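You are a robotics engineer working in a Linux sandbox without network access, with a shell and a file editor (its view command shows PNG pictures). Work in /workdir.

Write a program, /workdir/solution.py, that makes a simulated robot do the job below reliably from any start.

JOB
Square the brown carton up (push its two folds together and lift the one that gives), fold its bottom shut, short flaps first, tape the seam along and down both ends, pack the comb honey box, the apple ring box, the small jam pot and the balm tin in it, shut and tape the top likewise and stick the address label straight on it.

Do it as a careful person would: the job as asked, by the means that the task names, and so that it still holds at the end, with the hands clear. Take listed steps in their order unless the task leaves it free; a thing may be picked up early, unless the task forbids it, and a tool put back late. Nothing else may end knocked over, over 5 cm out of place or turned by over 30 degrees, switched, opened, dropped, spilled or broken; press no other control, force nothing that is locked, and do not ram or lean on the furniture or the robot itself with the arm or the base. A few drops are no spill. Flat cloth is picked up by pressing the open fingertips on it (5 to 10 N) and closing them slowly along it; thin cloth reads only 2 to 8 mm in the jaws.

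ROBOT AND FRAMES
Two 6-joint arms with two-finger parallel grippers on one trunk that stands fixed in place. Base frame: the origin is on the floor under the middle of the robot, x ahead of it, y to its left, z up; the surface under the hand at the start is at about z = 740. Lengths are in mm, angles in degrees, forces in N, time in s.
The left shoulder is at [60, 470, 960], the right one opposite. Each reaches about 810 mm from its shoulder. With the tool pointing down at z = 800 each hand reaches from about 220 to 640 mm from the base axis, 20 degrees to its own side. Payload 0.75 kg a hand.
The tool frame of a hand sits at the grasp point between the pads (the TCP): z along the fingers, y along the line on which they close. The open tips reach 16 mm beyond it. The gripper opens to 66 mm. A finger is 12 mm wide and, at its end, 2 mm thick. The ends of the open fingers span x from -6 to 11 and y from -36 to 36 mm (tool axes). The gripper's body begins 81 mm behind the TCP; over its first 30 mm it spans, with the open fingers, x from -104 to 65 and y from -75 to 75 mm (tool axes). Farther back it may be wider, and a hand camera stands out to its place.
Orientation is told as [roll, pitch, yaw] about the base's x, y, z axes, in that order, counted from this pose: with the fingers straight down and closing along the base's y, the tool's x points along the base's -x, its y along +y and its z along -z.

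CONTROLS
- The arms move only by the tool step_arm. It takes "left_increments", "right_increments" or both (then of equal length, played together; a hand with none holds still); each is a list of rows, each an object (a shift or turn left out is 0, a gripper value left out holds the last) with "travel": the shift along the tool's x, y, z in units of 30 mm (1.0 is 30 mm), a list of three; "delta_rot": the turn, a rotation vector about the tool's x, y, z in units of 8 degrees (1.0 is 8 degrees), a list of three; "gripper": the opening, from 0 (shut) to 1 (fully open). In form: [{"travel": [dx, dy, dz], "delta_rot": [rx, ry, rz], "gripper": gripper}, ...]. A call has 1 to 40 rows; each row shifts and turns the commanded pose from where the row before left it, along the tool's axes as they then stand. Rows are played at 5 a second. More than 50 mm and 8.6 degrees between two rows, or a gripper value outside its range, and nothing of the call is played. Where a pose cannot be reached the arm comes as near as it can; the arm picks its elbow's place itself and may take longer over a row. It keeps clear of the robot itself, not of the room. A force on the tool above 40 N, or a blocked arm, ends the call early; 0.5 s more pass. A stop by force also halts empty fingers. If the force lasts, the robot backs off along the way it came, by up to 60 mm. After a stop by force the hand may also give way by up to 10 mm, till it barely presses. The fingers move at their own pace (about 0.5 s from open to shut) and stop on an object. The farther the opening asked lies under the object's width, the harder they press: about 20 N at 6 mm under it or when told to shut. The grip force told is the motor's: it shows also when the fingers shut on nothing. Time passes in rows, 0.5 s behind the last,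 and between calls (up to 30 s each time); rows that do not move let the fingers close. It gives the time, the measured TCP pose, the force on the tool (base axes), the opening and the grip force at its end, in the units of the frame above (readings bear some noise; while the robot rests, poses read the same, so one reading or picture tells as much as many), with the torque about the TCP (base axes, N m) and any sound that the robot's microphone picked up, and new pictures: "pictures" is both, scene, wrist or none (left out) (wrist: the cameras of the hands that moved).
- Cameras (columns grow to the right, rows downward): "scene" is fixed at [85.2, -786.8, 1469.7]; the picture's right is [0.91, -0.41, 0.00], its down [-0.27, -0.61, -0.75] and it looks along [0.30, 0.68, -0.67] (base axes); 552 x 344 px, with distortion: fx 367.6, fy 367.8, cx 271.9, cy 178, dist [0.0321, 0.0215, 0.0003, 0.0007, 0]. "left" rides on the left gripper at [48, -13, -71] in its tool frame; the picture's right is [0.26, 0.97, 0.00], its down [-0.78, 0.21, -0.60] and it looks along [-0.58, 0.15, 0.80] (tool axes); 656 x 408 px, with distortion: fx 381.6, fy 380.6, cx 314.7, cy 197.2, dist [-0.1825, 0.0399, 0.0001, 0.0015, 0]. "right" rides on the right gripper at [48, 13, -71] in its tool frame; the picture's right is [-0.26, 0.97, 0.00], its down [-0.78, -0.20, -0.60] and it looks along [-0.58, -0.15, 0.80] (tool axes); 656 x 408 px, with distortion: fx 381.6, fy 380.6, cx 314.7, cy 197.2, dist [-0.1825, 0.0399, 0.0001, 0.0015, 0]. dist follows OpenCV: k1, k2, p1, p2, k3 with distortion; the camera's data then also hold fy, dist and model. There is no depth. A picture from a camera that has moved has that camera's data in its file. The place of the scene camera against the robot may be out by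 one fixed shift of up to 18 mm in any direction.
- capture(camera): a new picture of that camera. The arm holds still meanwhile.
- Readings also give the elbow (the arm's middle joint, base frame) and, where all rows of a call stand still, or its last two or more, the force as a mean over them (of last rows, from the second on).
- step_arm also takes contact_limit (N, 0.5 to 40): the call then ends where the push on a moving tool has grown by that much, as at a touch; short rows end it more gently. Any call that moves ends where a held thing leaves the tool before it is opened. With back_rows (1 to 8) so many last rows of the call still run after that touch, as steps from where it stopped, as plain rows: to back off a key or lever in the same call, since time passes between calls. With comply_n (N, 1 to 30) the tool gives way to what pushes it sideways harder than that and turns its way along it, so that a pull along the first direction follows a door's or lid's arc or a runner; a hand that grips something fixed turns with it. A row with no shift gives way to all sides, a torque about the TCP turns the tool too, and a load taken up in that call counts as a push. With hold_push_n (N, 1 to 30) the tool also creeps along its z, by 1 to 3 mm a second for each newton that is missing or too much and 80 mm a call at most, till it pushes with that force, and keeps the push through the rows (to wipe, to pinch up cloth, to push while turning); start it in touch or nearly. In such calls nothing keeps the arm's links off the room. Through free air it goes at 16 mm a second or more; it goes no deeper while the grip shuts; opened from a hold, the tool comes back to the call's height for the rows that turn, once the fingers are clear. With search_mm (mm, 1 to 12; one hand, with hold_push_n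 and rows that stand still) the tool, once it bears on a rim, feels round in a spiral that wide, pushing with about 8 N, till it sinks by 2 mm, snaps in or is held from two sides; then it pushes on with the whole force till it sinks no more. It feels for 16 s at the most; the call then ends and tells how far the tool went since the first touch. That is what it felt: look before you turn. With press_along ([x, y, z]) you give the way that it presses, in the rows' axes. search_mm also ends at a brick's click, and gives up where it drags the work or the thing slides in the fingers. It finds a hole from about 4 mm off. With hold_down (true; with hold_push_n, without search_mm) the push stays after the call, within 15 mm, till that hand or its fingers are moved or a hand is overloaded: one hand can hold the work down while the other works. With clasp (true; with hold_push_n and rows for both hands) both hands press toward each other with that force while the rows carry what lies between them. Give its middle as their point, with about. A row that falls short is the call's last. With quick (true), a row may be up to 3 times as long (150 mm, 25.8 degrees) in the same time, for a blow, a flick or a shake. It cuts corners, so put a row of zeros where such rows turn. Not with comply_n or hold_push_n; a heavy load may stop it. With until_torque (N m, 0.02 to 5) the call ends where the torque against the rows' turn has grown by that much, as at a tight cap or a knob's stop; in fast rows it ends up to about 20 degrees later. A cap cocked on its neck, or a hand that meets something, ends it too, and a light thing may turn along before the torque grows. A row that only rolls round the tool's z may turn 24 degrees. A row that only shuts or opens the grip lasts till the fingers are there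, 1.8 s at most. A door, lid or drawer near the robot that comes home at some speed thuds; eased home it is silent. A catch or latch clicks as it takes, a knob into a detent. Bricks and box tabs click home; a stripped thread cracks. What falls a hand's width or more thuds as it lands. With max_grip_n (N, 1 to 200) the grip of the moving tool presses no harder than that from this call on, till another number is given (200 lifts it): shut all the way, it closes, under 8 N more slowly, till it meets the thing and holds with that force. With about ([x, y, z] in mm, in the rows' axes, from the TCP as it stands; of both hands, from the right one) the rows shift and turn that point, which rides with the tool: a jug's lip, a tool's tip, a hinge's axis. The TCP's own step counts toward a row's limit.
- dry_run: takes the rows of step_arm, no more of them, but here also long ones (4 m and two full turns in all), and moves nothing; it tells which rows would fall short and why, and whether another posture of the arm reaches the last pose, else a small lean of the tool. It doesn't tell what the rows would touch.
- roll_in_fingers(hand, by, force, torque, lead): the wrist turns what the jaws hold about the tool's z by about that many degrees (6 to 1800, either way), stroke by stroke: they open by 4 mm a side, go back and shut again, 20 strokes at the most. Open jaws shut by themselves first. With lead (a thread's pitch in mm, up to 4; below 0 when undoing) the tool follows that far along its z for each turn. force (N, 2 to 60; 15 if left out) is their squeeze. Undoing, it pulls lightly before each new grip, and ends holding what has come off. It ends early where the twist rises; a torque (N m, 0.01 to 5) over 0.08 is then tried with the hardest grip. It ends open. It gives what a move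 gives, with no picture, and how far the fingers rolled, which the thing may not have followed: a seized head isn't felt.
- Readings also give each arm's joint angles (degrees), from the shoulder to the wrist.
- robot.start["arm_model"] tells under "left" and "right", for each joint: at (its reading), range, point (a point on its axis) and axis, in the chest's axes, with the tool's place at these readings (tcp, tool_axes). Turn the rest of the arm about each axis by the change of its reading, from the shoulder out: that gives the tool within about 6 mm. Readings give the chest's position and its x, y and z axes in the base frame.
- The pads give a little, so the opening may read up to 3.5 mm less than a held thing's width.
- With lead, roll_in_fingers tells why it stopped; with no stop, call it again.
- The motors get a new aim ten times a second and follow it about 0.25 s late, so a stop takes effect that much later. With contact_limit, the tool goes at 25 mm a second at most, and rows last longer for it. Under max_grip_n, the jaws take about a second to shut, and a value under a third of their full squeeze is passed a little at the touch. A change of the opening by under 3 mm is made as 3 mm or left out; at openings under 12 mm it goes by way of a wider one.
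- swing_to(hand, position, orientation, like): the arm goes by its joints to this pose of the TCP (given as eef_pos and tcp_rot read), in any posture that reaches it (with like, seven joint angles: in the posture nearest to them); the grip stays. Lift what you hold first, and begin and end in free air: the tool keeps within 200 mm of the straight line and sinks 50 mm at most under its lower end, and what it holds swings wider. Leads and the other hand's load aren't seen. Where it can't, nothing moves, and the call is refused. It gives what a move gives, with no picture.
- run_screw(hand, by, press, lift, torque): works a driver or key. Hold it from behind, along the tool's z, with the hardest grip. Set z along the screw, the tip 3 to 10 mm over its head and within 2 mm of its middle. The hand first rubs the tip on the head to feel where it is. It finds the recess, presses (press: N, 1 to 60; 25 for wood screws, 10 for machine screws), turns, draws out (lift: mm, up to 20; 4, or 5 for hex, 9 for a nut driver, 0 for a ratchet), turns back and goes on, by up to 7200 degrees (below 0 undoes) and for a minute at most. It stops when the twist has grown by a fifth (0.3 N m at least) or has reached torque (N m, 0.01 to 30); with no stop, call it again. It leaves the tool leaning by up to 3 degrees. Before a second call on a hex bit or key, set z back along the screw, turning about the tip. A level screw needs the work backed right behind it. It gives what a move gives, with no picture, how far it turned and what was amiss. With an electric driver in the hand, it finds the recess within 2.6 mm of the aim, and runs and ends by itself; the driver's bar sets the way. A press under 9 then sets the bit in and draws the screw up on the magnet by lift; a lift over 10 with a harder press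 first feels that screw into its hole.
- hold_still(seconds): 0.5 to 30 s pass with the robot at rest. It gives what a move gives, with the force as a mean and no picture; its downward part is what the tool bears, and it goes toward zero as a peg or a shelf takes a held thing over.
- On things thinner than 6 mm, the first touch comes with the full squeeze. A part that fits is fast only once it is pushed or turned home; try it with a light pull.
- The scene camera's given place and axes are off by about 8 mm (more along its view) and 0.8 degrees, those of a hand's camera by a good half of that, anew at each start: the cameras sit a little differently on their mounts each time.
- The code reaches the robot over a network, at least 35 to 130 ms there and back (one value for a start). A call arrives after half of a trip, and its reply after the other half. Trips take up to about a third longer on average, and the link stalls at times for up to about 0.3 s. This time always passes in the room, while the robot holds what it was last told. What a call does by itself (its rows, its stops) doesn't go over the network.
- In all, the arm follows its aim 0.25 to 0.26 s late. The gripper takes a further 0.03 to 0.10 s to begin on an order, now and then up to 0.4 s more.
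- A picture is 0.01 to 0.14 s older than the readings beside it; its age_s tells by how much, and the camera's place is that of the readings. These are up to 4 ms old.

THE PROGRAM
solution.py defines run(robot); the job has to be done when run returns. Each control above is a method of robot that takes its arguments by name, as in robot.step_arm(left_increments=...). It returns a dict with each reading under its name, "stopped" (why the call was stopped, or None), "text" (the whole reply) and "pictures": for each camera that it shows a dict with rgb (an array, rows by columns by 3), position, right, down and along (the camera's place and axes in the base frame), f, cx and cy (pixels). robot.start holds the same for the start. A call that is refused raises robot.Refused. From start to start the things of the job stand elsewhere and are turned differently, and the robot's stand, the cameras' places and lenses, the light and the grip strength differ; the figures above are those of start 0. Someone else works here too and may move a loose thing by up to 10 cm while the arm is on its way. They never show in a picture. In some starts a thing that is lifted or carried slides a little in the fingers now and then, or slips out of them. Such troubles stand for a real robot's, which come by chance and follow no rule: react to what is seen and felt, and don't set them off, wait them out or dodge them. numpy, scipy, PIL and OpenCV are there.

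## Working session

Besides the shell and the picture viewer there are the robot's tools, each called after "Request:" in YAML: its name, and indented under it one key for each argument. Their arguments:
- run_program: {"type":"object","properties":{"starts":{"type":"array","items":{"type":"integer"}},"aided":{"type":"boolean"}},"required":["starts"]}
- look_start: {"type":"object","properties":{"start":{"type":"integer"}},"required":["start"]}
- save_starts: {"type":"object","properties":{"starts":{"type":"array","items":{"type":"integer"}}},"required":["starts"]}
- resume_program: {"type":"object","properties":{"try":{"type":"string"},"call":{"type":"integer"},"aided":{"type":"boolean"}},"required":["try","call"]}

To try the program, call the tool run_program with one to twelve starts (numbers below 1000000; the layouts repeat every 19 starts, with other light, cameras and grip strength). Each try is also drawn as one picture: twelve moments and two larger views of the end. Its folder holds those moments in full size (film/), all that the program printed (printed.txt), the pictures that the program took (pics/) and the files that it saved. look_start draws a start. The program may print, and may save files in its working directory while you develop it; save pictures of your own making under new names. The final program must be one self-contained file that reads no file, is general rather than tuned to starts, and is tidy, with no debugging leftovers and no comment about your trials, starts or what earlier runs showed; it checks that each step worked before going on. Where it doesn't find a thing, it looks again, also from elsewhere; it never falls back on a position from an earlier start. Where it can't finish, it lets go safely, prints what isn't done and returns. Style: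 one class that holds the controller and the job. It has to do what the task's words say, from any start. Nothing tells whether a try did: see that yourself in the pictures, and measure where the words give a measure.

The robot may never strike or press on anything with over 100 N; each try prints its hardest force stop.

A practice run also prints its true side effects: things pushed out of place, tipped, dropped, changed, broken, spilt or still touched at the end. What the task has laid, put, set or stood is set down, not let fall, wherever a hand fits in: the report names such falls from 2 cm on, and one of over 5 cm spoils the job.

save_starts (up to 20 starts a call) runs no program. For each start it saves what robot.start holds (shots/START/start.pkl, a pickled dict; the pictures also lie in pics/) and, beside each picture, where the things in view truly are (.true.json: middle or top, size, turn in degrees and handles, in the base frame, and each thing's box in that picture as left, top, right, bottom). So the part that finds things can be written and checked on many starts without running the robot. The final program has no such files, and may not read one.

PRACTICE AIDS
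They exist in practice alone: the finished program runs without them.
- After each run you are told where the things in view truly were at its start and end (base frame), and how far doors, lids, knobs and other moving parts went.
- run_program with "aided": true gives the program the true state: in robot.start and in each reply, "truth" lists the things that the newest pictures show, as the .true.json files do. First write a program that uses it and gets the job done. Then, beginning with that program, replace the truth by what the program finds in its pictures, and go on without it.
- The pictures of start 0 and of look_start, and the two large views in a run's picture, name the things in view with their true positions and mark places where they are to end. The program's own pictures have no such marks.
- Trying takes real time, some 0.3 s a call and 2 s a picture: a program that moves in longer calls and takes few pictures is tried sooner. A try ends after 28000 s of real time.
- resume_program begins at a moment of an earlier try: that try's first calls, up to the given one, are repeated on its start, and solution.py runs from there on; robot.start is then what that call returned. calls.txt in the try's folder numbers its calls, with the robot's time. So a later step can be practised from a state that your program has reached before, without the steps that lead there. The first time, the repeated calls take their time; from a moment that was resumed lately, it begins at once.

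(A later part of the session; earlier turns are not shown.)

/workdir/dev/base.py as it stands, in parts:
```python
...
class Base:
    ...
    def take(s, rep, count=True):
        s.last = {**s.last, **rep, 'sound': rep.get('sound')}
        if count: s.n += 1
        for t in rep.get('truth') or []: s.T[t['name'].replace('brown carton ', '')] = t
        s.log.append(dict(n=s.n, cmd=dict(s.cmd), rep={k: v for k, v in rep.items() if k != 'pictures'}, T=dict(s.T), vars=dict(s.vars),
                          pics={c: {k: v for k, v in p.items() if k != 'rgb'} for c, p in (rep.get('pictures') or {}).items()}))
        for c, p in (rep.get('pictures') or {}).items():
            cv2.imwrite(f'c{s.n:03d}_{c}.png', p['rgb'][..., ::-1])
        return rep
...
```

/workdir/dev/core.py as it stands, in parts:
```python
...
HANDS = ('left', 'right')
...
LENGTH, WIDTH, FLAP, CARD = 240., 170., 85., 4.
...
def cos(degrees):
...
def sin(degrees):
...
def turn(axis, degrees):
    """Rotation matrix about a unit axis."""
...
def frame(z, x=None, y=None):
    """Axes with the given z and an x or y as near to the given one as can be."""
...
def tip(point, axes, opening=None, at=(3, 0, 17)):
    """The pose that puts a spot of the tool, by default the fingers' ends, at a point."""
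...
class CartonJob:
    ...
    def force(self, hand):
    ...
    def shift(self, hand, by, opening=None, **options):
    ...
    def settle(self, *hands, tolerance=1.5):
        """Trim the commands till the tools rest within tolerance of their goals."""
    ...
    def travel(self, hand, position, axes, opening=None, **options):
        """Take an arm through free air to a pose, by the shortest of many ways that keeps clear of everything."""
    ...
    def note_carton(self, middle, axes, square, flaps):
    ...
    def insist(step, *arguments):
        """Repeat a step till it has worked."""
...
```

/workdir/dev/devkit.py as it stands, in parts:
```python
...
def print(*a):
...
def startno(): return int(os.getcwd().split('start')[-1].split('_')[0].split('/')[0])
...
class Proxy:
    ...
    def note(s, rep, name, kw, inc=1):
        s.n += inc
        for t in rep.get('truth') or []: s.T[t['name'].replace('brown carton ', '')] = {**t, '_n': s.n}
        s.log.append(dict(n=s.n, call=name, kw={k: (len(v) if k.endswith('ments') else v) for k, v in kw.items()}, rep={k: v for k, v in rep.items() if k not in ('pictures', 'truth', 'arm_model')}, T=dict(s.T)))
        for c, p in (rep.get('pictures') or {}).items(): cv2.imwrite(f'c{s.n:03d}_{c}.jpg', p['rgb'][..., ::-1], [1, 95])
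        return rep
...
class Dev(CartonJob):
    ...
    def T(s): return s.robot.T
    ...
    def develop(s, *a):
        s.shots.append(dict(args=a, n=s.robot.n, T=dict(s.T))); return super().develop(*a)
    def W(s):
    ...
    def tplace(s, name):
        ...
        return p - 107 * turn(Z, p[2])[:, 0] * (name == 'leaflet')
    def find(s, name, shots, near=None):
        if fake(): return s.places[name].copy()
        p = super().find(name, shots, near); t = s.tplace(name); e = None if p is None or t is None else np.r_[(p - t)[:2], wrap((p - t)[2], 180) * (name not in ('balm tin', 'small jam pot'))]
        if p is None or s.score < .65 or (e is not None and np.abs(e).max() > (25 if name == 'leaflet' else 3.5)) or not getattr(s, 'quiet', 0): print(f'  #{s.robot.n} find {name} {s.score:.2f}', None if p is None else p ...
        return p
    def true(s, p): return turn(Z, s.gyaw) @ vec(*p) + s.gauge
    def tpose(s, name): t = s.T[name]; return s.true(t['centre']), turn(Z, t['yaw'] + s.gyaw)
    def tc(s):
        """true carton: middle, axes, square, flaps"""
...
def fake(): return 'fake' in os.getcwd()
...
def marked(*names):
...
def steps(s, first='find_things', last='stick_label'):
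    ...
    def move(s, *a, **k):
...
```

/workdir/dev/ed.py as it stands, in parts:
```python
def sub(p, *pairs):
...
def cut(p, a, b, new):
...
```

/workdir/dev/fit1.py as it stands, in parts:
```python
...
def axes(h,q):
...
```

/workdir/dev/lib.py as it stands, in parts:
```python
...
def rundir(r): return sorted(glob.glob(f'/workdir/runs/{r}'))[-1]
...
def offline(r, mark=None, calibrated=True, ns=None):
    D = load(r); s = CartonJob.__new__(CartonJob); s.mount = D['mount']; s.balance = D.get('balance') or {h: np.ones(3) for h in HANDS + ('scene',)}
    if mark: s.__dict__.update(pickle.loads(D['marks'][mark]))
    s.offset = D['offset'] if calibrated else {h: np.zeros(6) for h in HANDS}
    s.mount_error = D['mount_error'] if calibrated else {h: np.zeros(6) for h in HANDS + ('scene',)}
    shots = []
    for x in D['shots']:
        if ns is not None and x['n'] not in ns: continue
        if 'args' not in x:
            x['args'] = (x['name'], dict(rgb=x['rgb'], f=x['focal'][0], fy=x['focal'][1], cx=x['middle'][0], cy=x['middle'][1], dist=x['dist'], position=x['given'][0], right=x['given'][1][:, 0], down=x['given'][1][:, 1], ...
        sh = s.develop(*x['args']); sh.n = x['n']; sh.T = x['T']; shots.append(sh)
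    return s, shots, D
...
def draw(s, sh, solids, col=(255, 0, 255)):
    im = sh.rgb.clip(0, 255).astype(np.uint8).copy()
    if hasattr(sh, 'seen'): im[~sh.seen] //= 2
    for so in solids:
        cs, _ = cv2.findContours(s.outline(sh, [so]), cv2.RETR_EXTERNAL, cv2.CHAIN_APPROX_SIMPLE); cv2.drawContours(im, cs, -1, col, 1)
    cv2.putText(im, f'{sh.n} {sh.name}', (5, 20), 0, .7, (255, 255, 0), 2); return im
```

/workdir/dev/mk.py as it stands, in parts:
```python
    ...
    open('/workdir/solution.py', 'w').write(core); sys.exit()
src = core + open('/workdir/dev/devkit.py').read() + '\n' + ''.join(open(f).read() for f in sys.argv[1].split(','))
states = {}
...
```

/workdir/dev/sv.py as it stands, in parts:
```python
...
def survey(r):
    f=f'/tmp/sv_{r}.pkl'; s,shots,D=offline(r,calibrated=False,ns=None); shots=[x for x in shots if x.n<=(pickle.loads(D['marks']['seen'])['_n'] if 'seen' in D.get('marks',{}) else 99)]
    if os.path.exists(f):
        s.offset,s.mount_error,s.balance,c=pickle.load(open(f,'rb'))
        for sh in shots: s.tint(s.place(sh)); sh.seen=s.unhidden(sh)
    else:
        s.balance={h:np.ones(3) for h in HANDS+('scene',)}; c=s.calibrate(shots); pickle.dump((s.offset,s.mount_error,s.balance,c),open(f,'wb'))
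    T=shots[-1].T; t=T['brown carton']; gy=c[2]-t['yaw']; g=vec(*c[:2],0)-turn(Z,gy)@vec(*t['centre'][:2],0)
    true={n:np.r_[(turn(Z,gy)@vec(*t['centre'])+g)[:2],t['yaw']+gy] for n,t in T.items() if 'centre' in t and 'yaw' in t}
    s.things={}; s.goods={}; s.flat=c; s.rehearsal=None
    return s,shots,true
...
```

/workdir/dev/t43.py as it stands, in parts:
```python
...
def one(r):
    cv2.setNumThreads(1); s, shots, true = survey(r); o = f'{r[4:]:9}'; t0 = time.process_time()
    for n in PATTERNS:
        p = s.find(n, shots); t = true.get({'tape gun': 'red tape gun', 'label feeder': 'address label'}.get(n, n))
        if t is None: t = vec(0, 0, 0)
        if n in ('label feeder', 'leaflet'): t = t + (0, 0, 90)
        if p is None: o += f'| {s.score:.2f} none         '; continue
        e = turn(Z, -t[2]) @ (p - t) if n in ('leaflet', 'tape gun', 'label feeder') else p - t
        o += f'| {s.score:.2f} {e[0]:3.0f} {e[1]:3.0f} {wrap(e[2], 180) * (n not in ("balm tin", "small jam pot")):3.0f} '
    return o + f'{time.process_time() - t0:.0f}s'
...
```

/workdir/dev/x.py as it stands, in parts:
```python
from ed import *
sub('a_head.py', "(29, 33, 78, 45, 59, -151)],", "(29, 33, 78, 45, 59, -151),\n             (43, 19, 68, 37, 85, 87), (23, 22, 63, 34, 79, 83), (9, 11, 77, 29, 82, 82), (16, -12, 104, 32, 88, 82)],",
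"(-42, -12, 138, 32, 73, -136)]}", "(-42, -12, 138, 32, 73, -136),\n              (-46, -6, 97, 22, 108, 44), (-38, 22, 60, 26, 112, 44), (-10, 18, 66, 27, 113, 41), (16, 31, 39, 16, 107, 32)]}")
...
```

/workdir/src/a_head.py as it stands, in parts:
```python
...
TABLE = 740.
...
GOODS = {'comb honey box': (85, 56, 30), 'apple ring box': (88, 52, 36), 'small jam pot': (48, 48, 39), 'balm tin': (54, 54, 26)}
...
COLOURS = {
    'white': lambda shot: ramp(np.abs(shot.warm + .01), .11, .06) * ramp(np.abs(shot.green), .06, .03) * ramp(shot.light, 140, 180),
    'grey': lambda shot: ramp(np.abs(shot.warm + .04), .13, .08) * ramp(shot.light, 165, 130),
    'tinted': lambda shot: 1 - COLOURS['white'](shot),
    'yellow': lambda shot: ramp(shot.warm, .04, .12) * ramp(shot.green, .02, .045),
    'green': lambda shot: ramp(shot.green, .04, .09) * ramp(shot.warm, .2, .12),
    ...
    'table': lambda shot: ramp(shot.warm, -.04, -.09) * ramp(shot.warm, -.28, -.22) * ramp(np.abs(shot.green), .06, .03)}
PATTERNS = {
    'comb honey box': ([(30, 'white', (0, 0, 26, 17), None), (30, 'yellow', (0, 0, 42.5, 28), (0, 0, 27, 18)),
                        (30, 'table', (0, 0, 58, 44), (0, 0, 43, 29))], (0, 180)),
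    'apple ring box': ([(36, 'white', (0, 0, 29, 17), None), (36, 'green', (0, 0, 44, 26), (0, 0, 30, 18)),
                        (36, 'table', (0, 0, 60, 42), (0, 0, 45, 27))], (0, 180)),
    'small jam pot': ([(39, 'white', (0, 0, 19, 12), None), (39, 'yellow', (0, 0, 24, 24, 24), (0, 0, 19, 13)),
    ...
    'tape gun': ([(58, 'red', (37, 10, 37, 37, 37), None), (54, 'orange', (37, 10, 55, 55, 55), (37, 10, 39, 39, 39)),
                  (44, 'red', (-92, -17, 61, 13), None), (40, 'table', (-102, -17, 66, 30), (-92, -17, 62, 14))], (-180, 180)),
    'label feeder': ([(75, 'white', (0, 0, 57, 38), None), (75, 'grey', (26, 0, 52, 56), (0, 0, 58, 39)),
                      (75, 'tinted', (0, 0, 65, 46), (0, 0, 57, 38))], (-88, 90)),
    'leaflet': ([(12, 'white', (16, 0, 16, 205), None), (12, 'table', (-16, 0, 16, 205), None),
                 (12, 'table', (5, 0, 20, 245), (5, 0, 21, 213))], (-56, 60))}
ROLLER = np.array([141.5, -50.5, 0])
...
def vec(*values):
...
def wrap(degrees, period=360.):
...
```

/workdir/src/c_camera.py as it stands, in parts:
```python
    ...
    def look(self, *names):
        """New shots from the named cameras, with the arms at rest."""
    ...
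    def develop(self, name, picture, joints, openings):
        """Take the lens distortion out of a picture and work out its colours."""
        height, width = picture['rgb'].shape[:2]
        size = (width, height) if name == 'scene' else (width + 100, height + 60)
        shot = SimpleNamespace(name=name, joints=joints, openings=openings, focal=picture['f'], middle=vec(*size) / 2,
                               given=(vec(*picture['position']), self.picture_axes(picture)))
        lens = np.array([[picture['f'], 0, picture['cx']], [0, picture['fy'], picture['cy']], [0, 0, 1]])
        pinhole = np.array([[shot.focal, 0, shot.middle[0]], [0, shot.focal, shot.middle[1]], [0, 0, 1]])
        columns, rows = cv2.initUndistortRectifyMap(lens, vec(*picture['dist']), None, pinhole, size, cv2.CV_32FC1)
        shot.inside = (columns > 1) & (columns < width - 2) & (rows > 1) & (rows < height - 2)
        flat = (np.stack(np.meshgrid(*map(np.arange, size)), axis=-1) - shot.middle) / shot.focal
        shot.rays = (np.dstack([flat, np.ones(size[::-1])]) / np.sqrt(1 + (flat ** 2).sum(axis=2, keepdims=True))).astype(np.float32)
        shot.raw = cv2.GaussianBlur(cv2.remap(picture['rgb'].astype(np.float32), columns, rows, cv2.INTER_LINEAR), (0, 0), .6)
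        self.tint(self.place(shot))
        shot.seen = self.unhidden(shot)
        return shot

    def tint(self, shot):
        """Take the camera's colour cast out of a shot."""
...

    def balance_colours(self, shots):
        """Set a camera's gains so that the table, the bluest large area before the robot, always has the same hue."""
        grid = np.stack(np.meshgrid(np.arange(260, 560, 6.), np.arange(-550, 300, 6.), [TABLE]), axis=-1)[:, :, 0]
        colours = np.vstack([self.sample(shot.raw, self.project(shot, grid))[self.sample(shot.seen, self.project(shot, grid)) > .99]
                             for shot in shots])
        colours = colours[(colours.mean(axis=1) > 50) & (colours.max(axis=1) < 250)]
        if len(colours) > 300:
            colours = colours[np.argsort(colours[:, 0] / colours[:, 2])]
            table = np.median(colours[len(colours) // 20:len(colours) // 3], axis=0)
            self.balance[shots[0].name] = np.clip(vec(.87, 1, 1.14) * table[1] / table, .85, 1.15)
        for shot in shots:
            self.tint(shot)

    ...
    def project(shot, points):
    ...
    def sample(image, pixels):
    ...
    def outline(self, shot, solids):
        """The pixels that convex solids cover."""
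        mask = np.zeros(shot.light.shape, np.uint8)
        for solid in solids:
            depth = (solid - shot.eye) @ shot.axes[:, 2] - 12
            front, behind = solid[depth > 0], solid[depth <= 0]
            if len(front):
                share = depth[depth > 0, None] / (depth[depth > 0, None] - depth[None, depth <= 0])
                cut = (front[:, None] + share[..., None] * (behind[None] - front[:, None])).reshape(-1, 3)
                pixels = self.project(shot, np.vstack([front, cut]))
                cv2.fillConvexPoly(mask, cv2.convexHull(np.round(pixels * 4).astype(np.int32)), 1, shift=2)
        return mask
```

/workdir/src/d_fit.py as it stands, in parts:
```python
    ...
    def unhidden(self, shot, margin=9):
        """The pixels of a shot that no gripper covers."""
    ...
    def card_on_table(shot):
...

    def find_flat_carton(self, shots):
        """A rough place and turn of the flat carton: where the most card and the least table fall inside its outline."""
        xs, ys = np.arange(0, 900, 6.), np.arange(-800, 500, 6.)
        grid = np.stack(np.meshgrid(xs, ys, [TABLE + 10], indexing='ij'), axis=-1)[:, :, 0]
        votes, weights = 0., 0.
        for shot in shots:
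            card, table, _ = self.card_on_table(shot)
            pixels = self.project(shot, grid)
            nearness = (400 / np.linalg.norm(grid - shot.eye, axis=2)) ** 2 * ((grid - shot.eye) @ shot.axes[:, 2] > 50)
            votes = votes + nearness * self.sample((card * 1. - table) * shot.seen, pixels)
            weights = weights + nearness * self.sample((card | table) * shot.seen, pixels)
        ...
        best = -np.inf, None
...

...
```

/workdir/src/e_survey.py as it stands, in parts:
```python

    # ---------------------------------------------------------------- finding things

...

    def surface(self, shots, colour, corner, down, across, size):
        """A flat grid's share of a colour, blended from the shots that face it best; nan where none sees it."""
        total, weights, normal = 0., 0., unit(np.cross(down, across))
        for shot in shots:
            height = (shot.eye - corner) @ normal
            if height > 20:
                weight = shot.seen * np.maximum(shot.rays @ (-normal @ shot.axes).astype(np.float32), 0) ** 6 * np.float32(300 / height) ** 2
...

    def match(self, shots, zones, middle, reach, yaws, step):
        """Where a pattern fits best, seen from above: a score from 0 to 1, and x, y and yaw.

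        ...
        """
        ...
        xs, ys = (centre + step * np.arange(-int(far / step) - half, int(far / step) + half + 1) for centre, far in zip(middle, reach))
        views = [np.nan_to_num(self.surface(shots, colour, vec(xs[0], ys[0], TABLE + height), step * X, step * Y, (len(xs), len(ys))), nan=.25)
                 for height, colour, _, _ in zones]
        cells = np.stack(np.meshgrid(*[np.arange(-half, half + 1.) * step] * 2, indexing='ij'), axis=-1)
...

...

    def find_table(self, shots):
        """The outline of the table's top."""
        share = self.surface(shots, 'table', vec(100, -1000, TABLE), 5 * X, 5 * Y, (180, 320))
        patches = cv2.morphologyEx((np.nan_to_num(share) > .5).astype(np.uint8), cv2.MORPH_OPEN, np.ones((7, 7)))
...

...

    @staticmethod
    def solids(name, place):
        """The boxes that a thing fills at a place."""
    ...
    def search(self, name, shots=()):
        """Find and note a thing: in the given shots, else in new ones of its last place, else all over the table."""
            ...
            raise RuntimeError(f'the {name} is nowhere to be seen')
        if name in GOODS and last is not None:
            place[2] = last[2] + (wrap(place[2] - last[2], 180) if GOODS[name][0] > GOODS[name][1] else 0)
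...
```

```bash
cd /workdir/dev; cat > p1.py <<'E'
from ed import *
sub('a_head.py', "lambda shot: ramp", "lambda tone: ramp", "shot.warm", "tone.warm", "shot.green", "tone.green", "shot.light", "tone.light",
    "lambda shot: 1 - COLOURS['white'](shot)", "lambda tone: 1 - COLOURS['white'](tone)")
cut('c_camera.py', "        flat = (np.stack(np.meshgrid(*map", "    def balance_colours", '''        shot.raw = cv2.GaussianBlur(cv2.remap(picture['rgb'].astype(np.uint8), columns, rows, cv2.INTER_LINEAR), (0, 0), .6)
        shot.seen = self.unhidden(self.place(shot))
        return shot

    def tones(self, shot, pixels=None):
        """How light, warm and green a shot is, all over or at some pixels, without the camera's colour cast."""
        rgb = shot.raw if pixels is None else self.sample(shot.raw, pixels)
        red, green, blue = cv2.split(rgb * self.balance[shot.name].astype(np.float32))
        return SimpleNamespace(light=(red + green + blue) / 3, redness=red - blue, warm=(red - blue) / (red + blue + 20),
                               green=(2 * green - red - blue) / (2 * green + red + blue + 40))

''')
sub('c_camera.py', "        for shot in shots:\n            self.tint(shot)\n", "", "np.zeros(shot.light.shape, np.uint8)", "np.zeros(shot.inside.shape, np.uint8)", "Take the lens distortion out of a picture and work out its colours.", "Take the lens distortion out of a picture.")
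cut('d_fit.py', "    @staticmethod\n    def card_on_table", "    def find_flat_carton", '''    def card_on_table(self, shot):
        tone = self.tones(shot)
        return (tone.warm > .11) & (tone.warm < .55), tone.warm < -.07, tone.redness

''')
cut('e_survey.py', "    def surface(", "    def match(", '''    def surface(self, shots, colour, xs, ys, z):
        """A level grid's share of a colour, blended from the shots that face it best; nan where none sees it."""
        spots = np.stack(np.meshgrid(xs, ys, [z], indexing='ij'), axis=-1)[:, :, 0]
        total, weights = np.zeros((2, len(xs), len(ys)), np.float32)
        for shot in shots:
            pixels, height = self.project(shot, spots), max(shot.eye[2] - z, 1)
            weight = self.sample(shot.seen, pixels) * (height ** 2 / ((spots - shot.eye) ** 2).sum(axis=2)) ** 3 * (300 / height) ** 2
            if weight.any():
                total += weight * COLOURS[colour](self.tones(shot, pixels))
                weights += weight
        return np.where(weights > 1e-3, total / np.maximum(weights, 1e-3), np.nan)

''')
sub('e_survey.py', "self.surface(shots, colour, vec(xs[0], ys[0], TABLE + height), step * X, step * Y, (len(xs), len(ys))), nan=.25)\n                 for height", "self.surface(shots, colour, xs, ys, TABLE + height), nan=.25) for height",
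 "self.surface(shots, 'table', vec(100, -1000, TABLE), 5 * X, 5 * Y, (180, 320))", "self.surface(shots, 'table', np.arange(100, 1000, 5.), np.arange(-1000, 600, 5.), TABLE)")
cut('e_survey.py', "    def find(", "    def find_table", '''    def sight(self, name, shots, near=None):
        """How surely a thing is seen, from 0 to 1, and its place (x, y, yaw): anywhere in its area or near a known place."""
        zones, yaws, area = PATTERNS[name]
        _, place = self.match(shots, zones, *(area if near is None else (near[:2], (125, 125))), range(*yaws, 8), 3.)
        return self.match(shots, zones, place[:2], (9, 9), place[2] + np.arange(-7, 7.1), 1.)

    def find(self, name, shots, near=None):
        """The place of a thing; None if it isn't seen."""
        score, place = self.sight(name, shots, near)
        return place if score > .5 else None

''')
sub('a_head.py', "(0, 180)),", "(0, 180), NEAR_AREA),", "(-180, 180)),", "(-180, 180), NEAR_AREA),", "(-88, 90)),", "(-88, 90), NEAR_AREA),", "(-56, 60))}", "(-56, 60), FAR_AREA)}",
 "PATTERNS = {", "NEAR_AREA, FAR_AREA = ((480, -200), (300, 680)), ((660, -200), (180, 400))\nPATTERNS = {")
cut('e_survey.py', "        if name in GOODS and last is not None:", "    # ------", '''        self.renote(name, place)

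    def renote(self, name, place):
        """Note a new sighting; a good that looks alike from several sides keeps the turn that is nearest to its last."""
        if name in GOODS and name in self.places:
            last = self.places[name][2]
            place[2] = last + (wrap(place[2] - last, 180) if GOODS[name][0] > GOODS[name][1] else 0)
        self.note(name, place)

    def still_there(self, name, hand):
        """Look at a thing just before taking it. False if it isn't where the hand was going."""
        last = self.places[name]
        score, place = self.sight(name, self.look(hand), last)
        if score < .3 or np.linalg.norm(place[:2] - last[:2]) > (10 if score > .6 else 14):
            self.shift(hand, 60 * Z)
            self.search(name)
            return False
        if score > .6:
            self.renote(name, place)
        return abs(wrap(self.places[name][2] - last[2])) < 8

''')
E
python3 p1.py; python3 mk.py
sed -i 's/s.tint(s.place(sh)); sh.seen/s.place(sh); sh.seen/; s/else 99)\]/else 14)]/' sv.py
sed -i 's/im = sh.rgb.clip(0, 255).astype(np.uint8).copy()/im = sh.raw.copy()/' lib.py
sed -i "s/p = s.find(n, shots); t/s.score, p = s.sight(n, shots); t/" t43.py
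python3 - <<'E'
import re
p='/workdir/dev/devkit.py'; s=open(p).read()
i=s.index("    def find(s, name"); j=s.index("    def true(s, p)")
s=s[:i]+'''    def sight(s, name, shots, near=None):
        if fake(): return 1, s.places[name].copy()
        score, p = super().sight(name, shots, near); t = s.tplace(name); e = None if t is None else np.r_[(p - t)[:2], wrap((p - t)[2], 180) * (name not in ('balm tin', 'small jam pot'))]
        if score < .55 or (e is not None and np.abs(e).max() > (25 if name == 'leaflet' else 4.5)) or not getattr(s, 'quiet', 0): print(f'  #{s.robot.n} find {name} {score:.2f}', p.round(), 'err', None if e is None else e.round())
        return score, p
'''+s[j:]
s=s.replace("s.shots.append(dict(args=a, n=s.robot.n, T=dict(s.T))); return super().develop(*a)", "s.shots.append(dict(args=(a[0], {**a[1], 'rgb': None}, *a[2:]), n=s.robot.n, T=dict(s.T))); return super().develop(*a)")
s=s.replace("cv2.imwrite(f'c{s.n:03d}_{c}.jpg', p['rgb'][..., ::-1], [1, 95])", "cv2.imwrite(f'c{s.n:03d}_{c}.png', p['rgb'][..., ::-1])")
open(p,'w').write(s)
p='/workdir/dev/lib.py'; s=open(p).read()
s=s.replace("        sh = s.develop(*x['args'])", "        if x['args'][1]['rgb'] is None: x['args'][1]['rgb'] = cv2.imread(f\"{rundir(r)}/c{x['n']:03d}_{x['args'][0]}.png\")[..., ::-1]\n        sh = s.develop(*x['args'])")
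open(p,'w').write(s)
E
sed -i 's/^for x in D\[.shots.\]:/for x in [x for x in D["shots"] if x["args"][1]["rgb"] is not None]:/' fake.py
rm -f /tmp/sv_05*; /usr/bin/time -v python3 t43.py 055_start13 056_start7 056_start10 056_start11 056_start16 056_start17 2>&1 | grep -E "start|Maximum res|Error|File"; du -sh /workdir/runs; df -h /workdir | tail -1
```

```text
2.3G	/workdir/runs
/dev/vda        252G  4.3G   77G   6% /
```

```bash
cd /workdir/dev; python3 t43.py 055_start13 056_start7 056_start10 056_start11 056_start16 056_start17 2>&1 | tail -12; ls /workdir/runs/056_start7 | head -20 | tr '\n' ' '; ls /workdir/runs/056_start7/pics | wc -l
```

```text
start13  | 0.90  -0   0  -0 | 0.94  -0  -1  -0 | 0.81   0  -1   0 | 0.94   0  -0  -0 | 0.82   0  -0   1 | 0.93   1   0  -0 | 0.88 -103   1  -0 15s
start7   | 0.85   2   1   1 | 0.90   1  -1  -0 | 0.80   2  -0   0 | 0.92   3  -0  -0 | 0.84  -4  -1  -0 | 0.93   3  -0  -0 | 0.87 -103  -3  -0 15s
start10  | 0.71   0  -1   0 | 0.91  -1  -1   0 | 0.66  -0  -1  -0 | 0.95  -3  -1   0 | 0.78   3  -0   1 | 0.92  -1   1   0 | 0.68 -97   2   0 15s
start11  | 0.79   1   1   1 | 0.91  -1   0  -0 | 0.83  -1  -0   0 | 0.72   1  -0   0 | 0.78  -2  -2   1 | 0.91  -0  -1   1 | 0.90 -103   1  -0 15s
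start16  | 0.77   1  -1  -2 | 0.83   0  -1   0 | 0.80   0  -2  -0 | 0.68   2  -0   0 | 0.93  -4   1  -1 | 0.93   1  -2   0 | 0.80 -102  -0   0 15s
start17  | 0.78  -2   1  -1 | 0.88  -2   1   0 | 0.69  -2  -1   0 | 0.88  -3   0   0 | 0.89   1   2  -1 | 0.93  -3   1   0 | 0.85 -101   4   0 15s
c000_left.jpg c000_right.jpg c000_scene.jpg c003_left.jpg c003_right.jpg c004_left.jpg c004_right.jpg c004_scene.jpg c005_left.jpg c005_right.jpg c006_left.jpg c006_right.jpg c007_left.jpg c007_right.jpg c008_left.jpg c008_right.jpg c009_left.jpg c009_right.jpg c010_left.jpg c010_right.jpg 150
```

```bash
cd /workdir/dev; cat > e33.py <<'E'
def exp(s):
    s.quiet = True; s.crutch = True; marked('lay_gun_ready')
    steps(s, last='find_things'); s.insist(s.lay_gun_ready)
    def edge(h): p, R = s.pose(h); return p + R @ vec(8, 0, 17)
    def trial(lean, height, ls, rs):
        along, across = s.carton.axes.T[:2]; x, y, _ = s.carton.middle - along * WIDTH / 2; o = vec(x, y, TABLE)
        def at(side, out, up, lean):
            return tip(o + up * Z + out * along + (ls if side > 0 else rs) * across, frame(along * side * sin(lean) - Z * cos(lean), x=along * side), 24, (8, 0, 17))
        def rep(tag):
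            if s.rehearsal: return 2
            s.look('scene'); T = s.T
            e = [(edge(h) - o) @ np.c_[along, Z] for h in HANDS]
            print(f'{tag:6} W{s.W():.1f} L{e[0]} R{e[1]} F', *[(s.force(h) @ np.c_[along, Z]).round().astype(int) for h in HANDS], 'z', T['brown carton']['centre'][2], T['back wall']['centre'][2], 'x', ((s.true(T['brown carton']['centre']) - o) @ along).round()); return s.W()
        for hand, pose in zip(HANDS, (at(1, -130, 90, 23), at(-1, 304, 90, lean))): s.travel(hand, *pose)
        s.move(at(1, -128, 20, 23), at(-1, 304, 20, lean), rest=1); s.settle(*HANDS); rep('above')
        s.move(at(1, -126, 0, 23), at(-1, 304, -1, lean), speed=30, rest=2); rep('touch')
        s.move(at(1, -126, -7, 23), at(-1, 304, -8, lean), speed=30, rest=2); rep('press')
        felt = 3 if s.rehearsal else edge('right')[2] - TABLE - 10 * sin(lean)
        s.move(right=at(-1, 304, height + felt, lean), speed=30, rest=1); s.settle('right', tolerance=.7)
        for over, lift in ((12, 0), (12, 12), (20, 12), (30, 12), (42, 12)):
            ok = s.move(at(1, -126 + over / 2, -7, 23), at(-1, 284 - over / 2, height + felt + lift, lean), speed=20, rest=1)
            if rep(f'{over} {lift}') > 8 or not ok: break
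        s.move(at(1, -126, -2, 23), at(-1, 286, height + felt + 3, lean), speed=30); s.move(at(1, -140, 20, 23), at(-1, 305, 25, lean), speed=30); s.move(at(1, -140, 120, 23), at(-1, 305, 120, lean)); rep('off')
    Dev.trial = lambda s_, *a: trial(*a)
    order = [(19.5, 9.5), (3.5, 3), (19.5, 7.5)]
    if startno() % 2: order[:2] = order[1::-1]
    for lean, height in order:
        print('trial', lean, height); trial(lean, height, 0, 0)
        if s.W() > 5: break
        m, R, sq, fl = s.tc(); s.note_carton(m, turn(Z, np.degrees(np.arctan2(R[1, 0], R[0, 0]))), 2, fl * 0)
E
python3 mk.py e33.py
```

```text
(no output)
```

Request:
run_program:
  starts: [7,17,13,10,2]
  aided: true

```text
start 7: the program ran to its end; ended at 116 s after 42 calls; force stops 0; side effects: none; picture: runs/057_start7/film.png
truly, at the start (base frame, mm): brown carton middle [470.0, -139.0, 742.0], turned -98.0 degrees; comb honey box middle [339.0, 100.0, 755.0], turned -120.0 degrees; brown carton inside top [425.0, -133.0, 828.0], turned -98.0 degrees; apple ring box middle [471.0, 123.0, 758.0], turned 76.0 degrees; small jam pot middle [416.0, 277.0, 759.0], turned 4.0 degrees; balm tin middle [597.0, 286.0, 753.0], turned -86.0 degrees; address label middle [659.0, 148.0, 815.0], turned -121.0 degrees; brown carton front bottom flap middle [377.0, -127.0, 742.0], turned to 0.0 degrees (shut 90.0, open 0.0); brown carton left bottom flap middle [385.0, -92.0, 749.0], turned to 0.0 degrees (shut 90.0, open 0.0); brown carton back bottom flap middle [354.0, -295.0, 752.0], turned to 0.0 degrees (shut 90.0, open 0.0); brown carton left wall middle [474.0, -104.0, 749.0], turned to 2.0 degrees (shut 90.0, open 0.0); brown carton back wall middle [447.0, -308.0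, 752.0], turned to 178.0 degrees (shut 90.0, open 0.0); brown carton left top flap middle [563.0, -116.0, 749.0], turned to 0.0 degrees (shut 90.0, open 0.0); brown carton front top flap middle [563.0, -152.0, 742.0], turned to 0.0 degrees (shut 90.0, open 0.0); brown carton back top flap middle [540.0, -320.0, 752.0], turned to 0.0 degrees (shut 90.0, open 0.0); label feeder middle [681.0, 134.0, 777.0], turned -121.0 degrees
truly, at the end (base frame, mm): brown carton middle [470.0, -139.0, 742.0], turned -98.0 degrees; comb honey box middle [339.0, 100.0, 755.0], turned -120.0 degrees; apple ring box middle [471.0, 123.0, 758.0], turned 76.0 degrees; small jam pot middle [416.0, 277.0, 759.0], turned 4.0 degrees; balm tin middle [597.0, 286.0, 753.0], turned -86.0 degrees; address label middle [659.0, 148.0, 815.0], turned -121.0 degrees; brown carton left wall middle [474.0, -104.0, 749.0], turned to 2.0 degrees (shut 90.0, open 0.0); brown carton left top flap middle [563.0, -116.0, 749.0], turned to 0.0 degrees (shut 90.0, open 0.0); brown carton left bottom flap middle [385.0, -92.0, 749.0], turned to 0.0 degrees (shut 90.0, open 0.0); brown carton back wall middle [447.0, -308.0, 752.0], turned to 178.0 degrees (shut 90.0, open 0.0); brown carton front top flap middle [563.0, -152.0, 742.0], turned to 0.0 degrees (shut 90.0, open 0.0); red tape gun middle [480.0, -608.0, 769.0], turned 15.0 degrees; brown carton back bottom flap middle [354.0, -295.0, 752.0], turned to 0.0 degrees (shut 90.0, open 0.0); brown carton front bottom flap middle [377.0, -127.0, 742.0], turned to 0.0 degrees (shut 90.0, open 0.0); brown carton back top flap middle [540.0, -320.0, 752.0], turned to 0.0 degrees (shut 90.0, open 0.0); label feeder middle [681.0, 134.0, 777.0], turned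 -121.0 degrees
truly, parts that move: brown carton front bottom flap turns from 90 (shut) to 0 (open) degrees: 0 at the start, 0 to 0 on the way, 0 at the end; brown carton left bottom flap turns from 90 (shut) to 0 (open) degrees: 0 at the start, 0 to 0 on the way, 0 at the end; brown carton back bottom flap turns from 90 (shut) to 0 (open) degrees: 0 at the start, 0 to 0 on the way, 0 at the end; brown carton left wall turns from 90 (shut) to 0 (open) degrees: 2 at the start, 2 to 2 on the way, 2 at the end; brown carton back wall turns from 90 (shut) to 0 (open) degrees: 178 at the start, 178 to 178 on the way, 178 at the end; brown carton left top flap turns from 90 (shut) to 0 (open) degrees: 0 at the start, 0 to 0 on the way, 0 at the end; brown carton front top flap turns from 90 (shut) to 0 (open) degrees: 0 at the start, 0 to 0 on the way, 0 at the end; brown carton back top flap turns from 90 (shut) to 0 (open) degrees: 0 at the start, 0 to 0 on the way, 0 at the end

start 17: the program ran to its end; ended at 159 s after 96 calls; force stops 0; side effects: none; picture: runs/057_start17/film.png
truly, at the start (base frame, mm): brown carton middle [316.0, -241.0, 742.0], turned -61.0 degrees; comb honey box middle [268.0, 29.0, 755.0], turned -77.0 degrees; brown carton inside top [277.0, -262.0, 828.0], turned -61.0 degrees; apple ring box middle [372.0, 75.0, 758.0], turned 63.0 degrees; small jam pot middle [285.0, 141.0, 759.0], turned -8.0 degrees; balm tin middle [500.0, 156.0, 753.0], turned -61.0 degrees; address label middle [514.0, 23.0, 815.0], turned -109.0 degrees; brown carton back wall middle [398.0, -390.0, 752.0], turned to 178.0 degrees (shut 90.0, open 0.0); brown carton back top flap middle [480.0, -345.0, 752.0], turned to 0.0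 degrees (shut 90.0, open 0.0); brown carton left wall middle [300.0, -210.0, 749.0], turned to 2.0 degrees (shut 90.0, open 0.0); brown carton front top flap middle [399.0, -196.0, 742.0], turned to 0.0 degrees (shut 90.0, open 0.0); brown carton left top flap middle [379.0, -167.0, 749.0], turned to 0.0 degrees (shut 90.0, open 0.0); brown carton back bottom flap middle [315.0, -435.0, 752.0], turned to 0.0 degrees (shut 90.0, open 0.0); brown carton front bottom flap middle [234.0, -286.0, 742.0], turned to 0.0 degrees (shut 90.0, open 0.0); brown carton left bottom flap middle [221.0, -253.0, 749.0], turned to 0.0 degrees (shut 90.0, open 0.0); leaflet middle [704.0, -297.0, 873.0], turned -92.0 degrees
truly, at the end (base frame, mm): comb honey box middle [268.0, 29.0, 755.0], turned -77.0 degrees; apple ring box middle [372.0, 75.0, 758.0], turned 63.0 degrees; small jam pot middle [285.0, 141.0, 759.0], turned -8.0 degrees; balm tin middle [500.0, 156.0, 753.0], turned -61.0 degrees; address label middle [514.0, 23.0, 815.0], turned -109.0 degrees; red tape gun middle [455.0, -621.0, 769.0], turned 8.0 degrees; brown carton left wall middle [300.0, -210.0, 749.0], turned to 2.0 degrees (shut 90.0, open 0.0); brown carton right wall middle [415.0, -421.0, 745.0], turned to 2.0 degrees (shut 90.0, open 0.0); brown carton left top flap middle [379.0, -167.0, 749.0], turned to 0.0 degrees (shut 90.0, open 0.0); brown carton back wall middle [398.0, -390.0, 752.0], turned to 178.0 degrees (shut 90.0, open 0.0); brown carton left bottom flap middle [221.0, -253.0, 749.0], turned to 0.0 degrees (shut 90.0, open 0.0); brown carton right bottom flap middle [336.0, -464.0, 745.0], turned to -0.0 degrees (shut 90.0, open 0.0); brown carton right top flap middle [494.0, -378.0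, 745.0], turned to -0.0 degrees (shut 90.0, open 0.0); brown carton back bottom flap middle [315.0, -435.0, 752.0], turned to 0.0 degrees (shut 90.0, open 0.0); brown carton back top flap middle [480.0, -345.0, 752.0], turned to 0.0 degrees (shut 90.0, open 0.0); brown carton front bottom flap middle [234.0, -286.0, 742.0], turned to 0.0 degrees (shut 90.0, open 0.0)
truly, parts that move: brown carton back wall turns from 90 (shut) to 0 (open) degrees: 178 at the start, 178 to 178 on the way, 178 at the end; brown carton back top flap turns from 90 (shut) to 0 (open) degrees: 0 at the start, 0 to 0 on the way, 0 at the end; brown carton left wall turns from 90 (shut) to 0 (open) degrees: 2 at the start, 2 to 2 on the way, 2 at the end; brown carton front top flap turns from 90 (shut) to 0 (open) degrees: 0 at the start, 0 to 0 on the way, 0 at the end; brown carton left top flap turns from 90 (shut) to 0 (open) degrees: 0 at the start, 0 to 0 on the way, 0 at the end; brown carton back bottom flap turns from 90 (shut) to 0 (open) degrees: 0 at the start, 0 to 0 on the way, 0 at the end; brown carton front bottom flap turns from 90 (shut) to 0 (open) degrees: 0 at the start, 0 to 0 on the way, 0 at the end; brown carton left bottom flap turns from 90 (shut) to 0 (open) degrees: 0 at the start, 0 to 0 on the way, 0 at the end

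start 13: the program ran to its end; ended at 185 s after 102 calls; force stops 5, the hardest at 48 N; side effects: none; picture: runs/057_start13/film.png
truly, at the start (base frame, mm): brown carton middle [358.0, -45.0, 742.0], turned -90.0 degrees; comb honey box middle [356.0, 192.0, 755.0], turned -37.0 degrees; brown carton inside top [313.0, -45.0, 828.0], turned -90.0 degrees; apple ring box middle [335.0, 368.0, 758.0], turned -105.0 degrees; balm tin middle [489.0, 321.0, 753.0], turned -103.0 degrees; address label middle [503.0, 200.0, 815.0], turned -90.0 degrees; label feeder middle [529.0, 200.0, 777.0], turned -90.0 degrees; brown carton left bottom flap middle [268.0, -10.0, 749.0], turned to 0.0 degrees (shut 90.0, open 0.0); brown carton front bottom flap middle [264.0, -45.0, 742.0], turned to 0.0 degrees (shut 90.0, open 0.0); brown carton left wall middle [358.0, -10.0, 749.0], turned to 2.0 degrees (shut 90.0, open 0.0); brown carton left top flap middle [448.0, -10.0, 749.0], turned to 0.0 degrees (shut 90.0, open 0.0); brown carton back bottom flap middle [264.0, -215.0, 752.0], turned to 0.0 degrees (shut 90.0, open 0.0); brown carton front top flap middle [452.0, -45.0, 742.0], turned to 0.0 degrees (shut 90.0, open 0.0); brown carton back wall middle [358.0, -215.0, 752.0], turned to 178.0 degrees (shut 90.0, open 0.0); brown carton back top flap middle [452.0, -215.0, 752.0], turned to 0.0 degrees (shut 90.0, open 0.0)
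truly, at the end (base frame, mm): brown carton middle [362.0, -38.0, 742.0], turned -91.0 degrees; comb honey box middle [356.0, 192.0, 755.0], turned -37.0 degrees; brown carton inside top [318.0, -37.0, 829.0], turned -91.0 degrees; apple ring box middle [335.0, 368.0, 758.0], turned -105.0 degrees; small jam pot middle [264.0, 253.0, 759.0], turned -7.0 degrees; balm tin middle [489.0, 321.0, 753.0], turned -103.0 degrees; address label middle [503.0, 200.0, 815.0], turned -90.0 degrees; brown carton left wall middle [363.0, -3.0, 749.0], turned to 2.0 degrees (shut 90.0, open 0.0); brown carton right wall middle [358.0, -243.0, 745.0], turned to 2.0 degrees (shut 90.0, open 0.0); brown carton left bottom flap middle [273.0, -1.0, 749.0], turned to 0.0 degrees (shut 90.0, open 0.0); brown carton back wall middle [359.0, -208.0, 752.0], turned to 178.0 degrees (shut 90.0, open 0.0); brown carton right top flap middle [448.0, -245.0, 745.0], turned to -0.0 degrees (shut 90.0, open 0.0); brown carton left top flap middle [453.0, -5.0, 749.0], turned to 0.0 degrees (shut 90.0, open 0.0); brown carton right bottom flap middle [268.0, -241.0, 745.0], turned to 0.0 degrees (shut 90.0, open 0.0); label feeder middle [529.0, 200.0, 777.0], turned -90.0 degrees; brown carton back top flap middle [453.0, -210.0, 752.0], turned to 0.1 degrees (shut 90.0, open 0.0)
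truly, parts that move: brown carton left bottom flap turns from 90 (shut) to 0 (open) degrees: 0 at the start, 0 to 0 on the way, 0 at the end; brown carton front bottom flap turns from 90 (shut) to 0 (open) degrees: 0 at the start, 0 to 0 on the way, -0 at the end; brown carton left wall turns from 90 (shut) to 0 (open) degrees: 2 at the start, 2 to 6.1 on the way, 2 at the end; brown carton left top flap turns from 90 (shut) to 0 (open) degrees: 0 at the start, 0 to 0 on the way, 0 at the end; brown carton back bottom flap turns from 90 (shut) to 0 (open) degrees: 0 at the start, 0 to 0 on the way, 0 at the end; brown carton front top flap turns from 90 (shut) to 0 (open) degrees: 0 at the start, 0 to 0.2 on the way, 0.2 at the end; brown carton back wall turns from 90 (shut) to 0 (open) degrees: 178 at the start, 173.9 to 178 on the way, 178 at the end; brown carton back top flap turns from 90 (shut) to 0 (open) degrees: 0 at the start, 0 to 0.1 on the way, 0.1 at the end

start 10: the program ran to its end; ended at 177 s after 90 calls; force stops 4, the hardest at 40 N; side effects: none; picture: runs/057_start10/film.png
truly, at the start (base frame, mm): brown carton middle [446.0, -108.0, 742.0], turned -95.0 degrees; comb honey box middle [247.0, 149.0, 755.0], turned -67.0 degrees; brown carton inside top [401.0, -104.0, 828.0], turned -95.0 degrees; apple ring box middle [388.0, 98.0, 758.0], turned -163.0 degrees; small jam pot middle [265.0, 49.0, 759.0], turned 26.0 degrees; balm tin middle [372.0, 335.0, 753.0], turned 168.0 degrees; address label middle [523.0, 155.0, 815.0], turned -78.0 degrees; brown carton left bottom flap middle [359.0, -64.0, 749.0], turned to 0.0 degrees (shut 90.0, open 0.0); label feeder middle [548.0, 161.0, 777.0], turned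 -78.0 degrees; brown carton front bottom flap middle [352.0, -99.0, 742.0], turned to 0.0 degrees (shut 90.0, open 0.0); brown carton left wall middle [449.0, -73.0, 749.0], turned to 2.0 degrees (shut 90.0, open 0.0); brown carton back bottom flap middle [336.0, -268.0, 752.0], turned to 0.0 degrees (shut 90.0, open 0.0); brown carton right bottom flap middle [336.0, -304.0, 745.0], turned to -0.0 degrees (shut 90.0, open 0.0); brown carton back wall middle [429.0, -277.0, 752.0], turned to 178.0 degrees (shut 90.0, open 0.0); brown carton left top flap middle [538.0, -82.0, 749.0], turned to 0.0 degrees (shut 90.0, open 0.0); brown carton right wall middle [426.0, -312.0, 745.0], turned to 2.0 degrees (shut 90.0, open 0.0)
truly, at the end (base frame, mm): brown carton middle [451.0, -78.0, 742.0], turned -97.0 degrees; comb honey box middle [247.0, 149.0, 755.0], turned -67.0 degrees; apple ring box middle [388.0, 98.0, 758.0], turned -163.0 degrees; small jam pot middle [265.0, 49.0, 759.0], turned 26.0 degrees; balm tin middle [372.0, 335.0, 753.0], turned 168.0 degrees; address label middle [521.0, 157.0, 815.0], turned -79.0 degrees; label feeder middle [547.0, 162.0, 777.0], turned -79.0 degrees; brown carton left wall middle [455.0, -43.0, 749.0], turned to 2.0 degrees (shut 90.0, open 0.0); brown carton right wall middle [426.0, -281.0, 745.0], turned to 2.0 degrees (shut 90.0, open 0.0); brown carton left bottom flap middle [366.0, -32.0, 749.0], turned to 0.0 degrees (shut 90.0, open 0.0); brown carton left top flap middle [545.0, -54.0, 749.0], turned to 0.0 degrees (shut 90.0, open 0.0); brown carton right top flap middle [516.0, -292.0, 745.0], turned to -0.0 degrees (shut 90.0, open 0.0); brown carton right bottom flap middle [337.0, -270.0, 745.0], turned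 to -0.0 degrees (shut 90.0, open 0.0); brown carton back wall middle [431.0, -246.0, 752.0], turned to 178.0 degrees (shut 90.0, open 0.0); red tape gun middle [389.0, -604.0, 769.0], turned 17.0 degrees; brown carton front bottom flap middle [358.0, -66.0, 742.0], turned to 0.0 degrees (shut 90.0, open 0.0)
truly, parts that move: brown carton left bottom flap turns from 90 (shut) to 0 (open) degrees: 0 at the start, 0 to 0 on the way, 0 at the end; brown carton front bottom flap turns from 90 (shut) to 0 (open) degrees: 0 at the start, 0 to 0 on the way, 0 at the end; brown carton left wall turns from 90 (shut) to 0 (open) degrees: 2 at the start, 2 to 2 on the way, 2 at the end; brown carton back bottom flap turns from 90 (shut) to 0 (open) degrees: 0 at the start, 0 to 0 on the way, 0 at the end; brown carton right bottom flap turns from 90 (shut) to 0 (open) degrees: -0 at the start, -0 to -0 on the way, -0 at the end; brown carton back wall turns from 90 (shut) to 0 (open) degrees: 178 at the start, 178 to 178 on the way, 178 at the end; brown carton left top flap turns from 90 (shut) to 0 (open) degrees: 0 at the start, 0 to 0 on the way, 0 at the end; brown carton right wall turns from 90 (shut) to 0 (open) degrees: 2 at the start, 2 to 2 on the way, 2 at the end

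start 2: the program ran to its end; ended at 184 s after 109 calls; force stops 6, the hardest at 55 N; side effects: none; picture: runs/057_start2/film.png
truly, at the start (base frame, mm): brown carton middle [347.0, -190.0, 742.0], turned -105.0 degrees; comb honey box middle [372.0, 44.0, 755.0], turned -25.0 degrees; brown carton inside top [304.0, -179.0, 828.0], turned -105.0 degrees; apple ring box middle [443.0, 258.0, 758.0], turned 139.0 degrees; small jam pot middle [284.0, 171.0, 759.0], turned -126.0 degrees; balm tin middle [526.0, -35.0, 753.0], turned -96.0 degrees; address label middle [503.0, 100.0, 815.0], turned -90.0 degrees; brown carton left wall middle [356.0, -157.0, 749.0], turned to 2.0 degrees (shut 90.0, open 0.0); brown carton front top flap middle [438.0, -214.0, 742.0], turned to 0.0 degrees (shut 90.0, open 0.0); brown carton left top flap middle [443.0, -179.0, 749.0], turned to 0.0 degrees (shut 90.0, open 0.0); brown carton back wall middle [304.0, -355.0, 752.0], turned to 178.0 degrees (shut 90.0, open 0.0); brown carton front bottom flap middle [256.0, -167.0, 742.0], turned to 0.0 degrees (shut 90.0, open 0.0); brown carton left bottom flap middle [269.0, -134.0, 749.0], turned to 0.0 degrees (shut 90.0, open 0.0); label feeder middle [529.0, 100.0, 777.0], turned -90.0 degrees; brown carton back top flap middle [395.0, -379.0, 752.0], turned to 0.0 degrees (shut 90.0, open 0.0); brown carton back bottom flap middle [214.0, -331.0, 752.0], turned to 0.0 degrees (shut 90.0, open 0.0)
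truly, at the end (base frame, mm): comb honey box middle [372.0, 44.0, 755.0], turned -25.0 degrees; apple ring box middle [443.0, 258.0, 758.0], turned 139.0 degrees; small jam pot middle [284.0, 171.0, 759.0], turned -126.0 degrees; balm tin middle [526.0, -35.0, 753.0], turned -96.0 degrees; address label middle [503.0, 100.0, 815.0], turned -90.0 degrees; brown carton left wall middle [367.0, -152.0, 749.0], turned to 2.0 degrees (shut 90.0, open 0.0); brown carton right wall middle [307.0, -384.0, 745.0], turned to 2.0 degrees (shut 90.0, open 0.0); red tape gun middle [370.0, -614.0, 769.0], turned 13.0 degrees; brown carton left top flap middle [454.0, -174.0, 749.0], turned to 0.0 degrees (shut 90.0, open 0.0); brown carton back wall middle [316.0, -350.0, 752.0], turned to 178.0 degrees (shut 90.0, open 0.0); brown carton right bottom flap middle [220.0, -362.0, 745.0], turned to 0.0 degrees (shut 90.0, open 0.0); brown carton right top flap middle [394.0, -406.0, 745.0], turned to 0.0 degrees (shut 90.0, open 0.0); brown carton back bottom flap middle [225.0, -327.0, 752.0], turned to 0.1 degrees (shut 90.0, open 0.0); brown carton back top flap middle [407.0, -373.0, 752.0], turned to 0.1 degrees (shut 90.0, open 0.0); label feeder middle [529.0, 100.0, 777.0], turned -90.0 degrees; brown carton front top flap middle [449.0, -209.0, 742.0], turned to 0.1 degrees (shut 90.0, open 0.0)
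truly, parts that move: brown carton left wall turns from 90 (shut) to 0 (open) degrees: 2 at the start, 2 to 6.4 on the way, 2 at the end; brown carton front top flap turns from 90 (shut) to 0 (open) degrees: 0 at the start, 0 to 0.1 on the way, 0.1 at the end; brown carton left top flap turns from 90 (shut) to 0 (open) degrees: 0 at the start, 0 to 0 on the way, 0 at the end; brown carton back wall turns from 90 (shut) to 0 (open) degrees: 178 at the start, 173.6 to 178 on the way, 178 at the end; brown carton front bottom flap turns from 90 (shut) to 0 (open) degrees: 0 at the start, 0 to 0.1 on the way, 0.1 at the end; brown carton left bottom flap turns from 90 (shut) to 0 (open) degrees: 0 at the start, 0 to 0 on the way, 0 at the end; brown carton back top flap turns from 90 (shut) to 0 (open) degrees: 0 at the start, 0 to 0.1 on the way, 0.1 at the end; brown carton back bottom flap turns from 90 (shut) to 0 (open) degrees: 0 at the start, 0 to 0.1 on the way, 0.1 at the end
```

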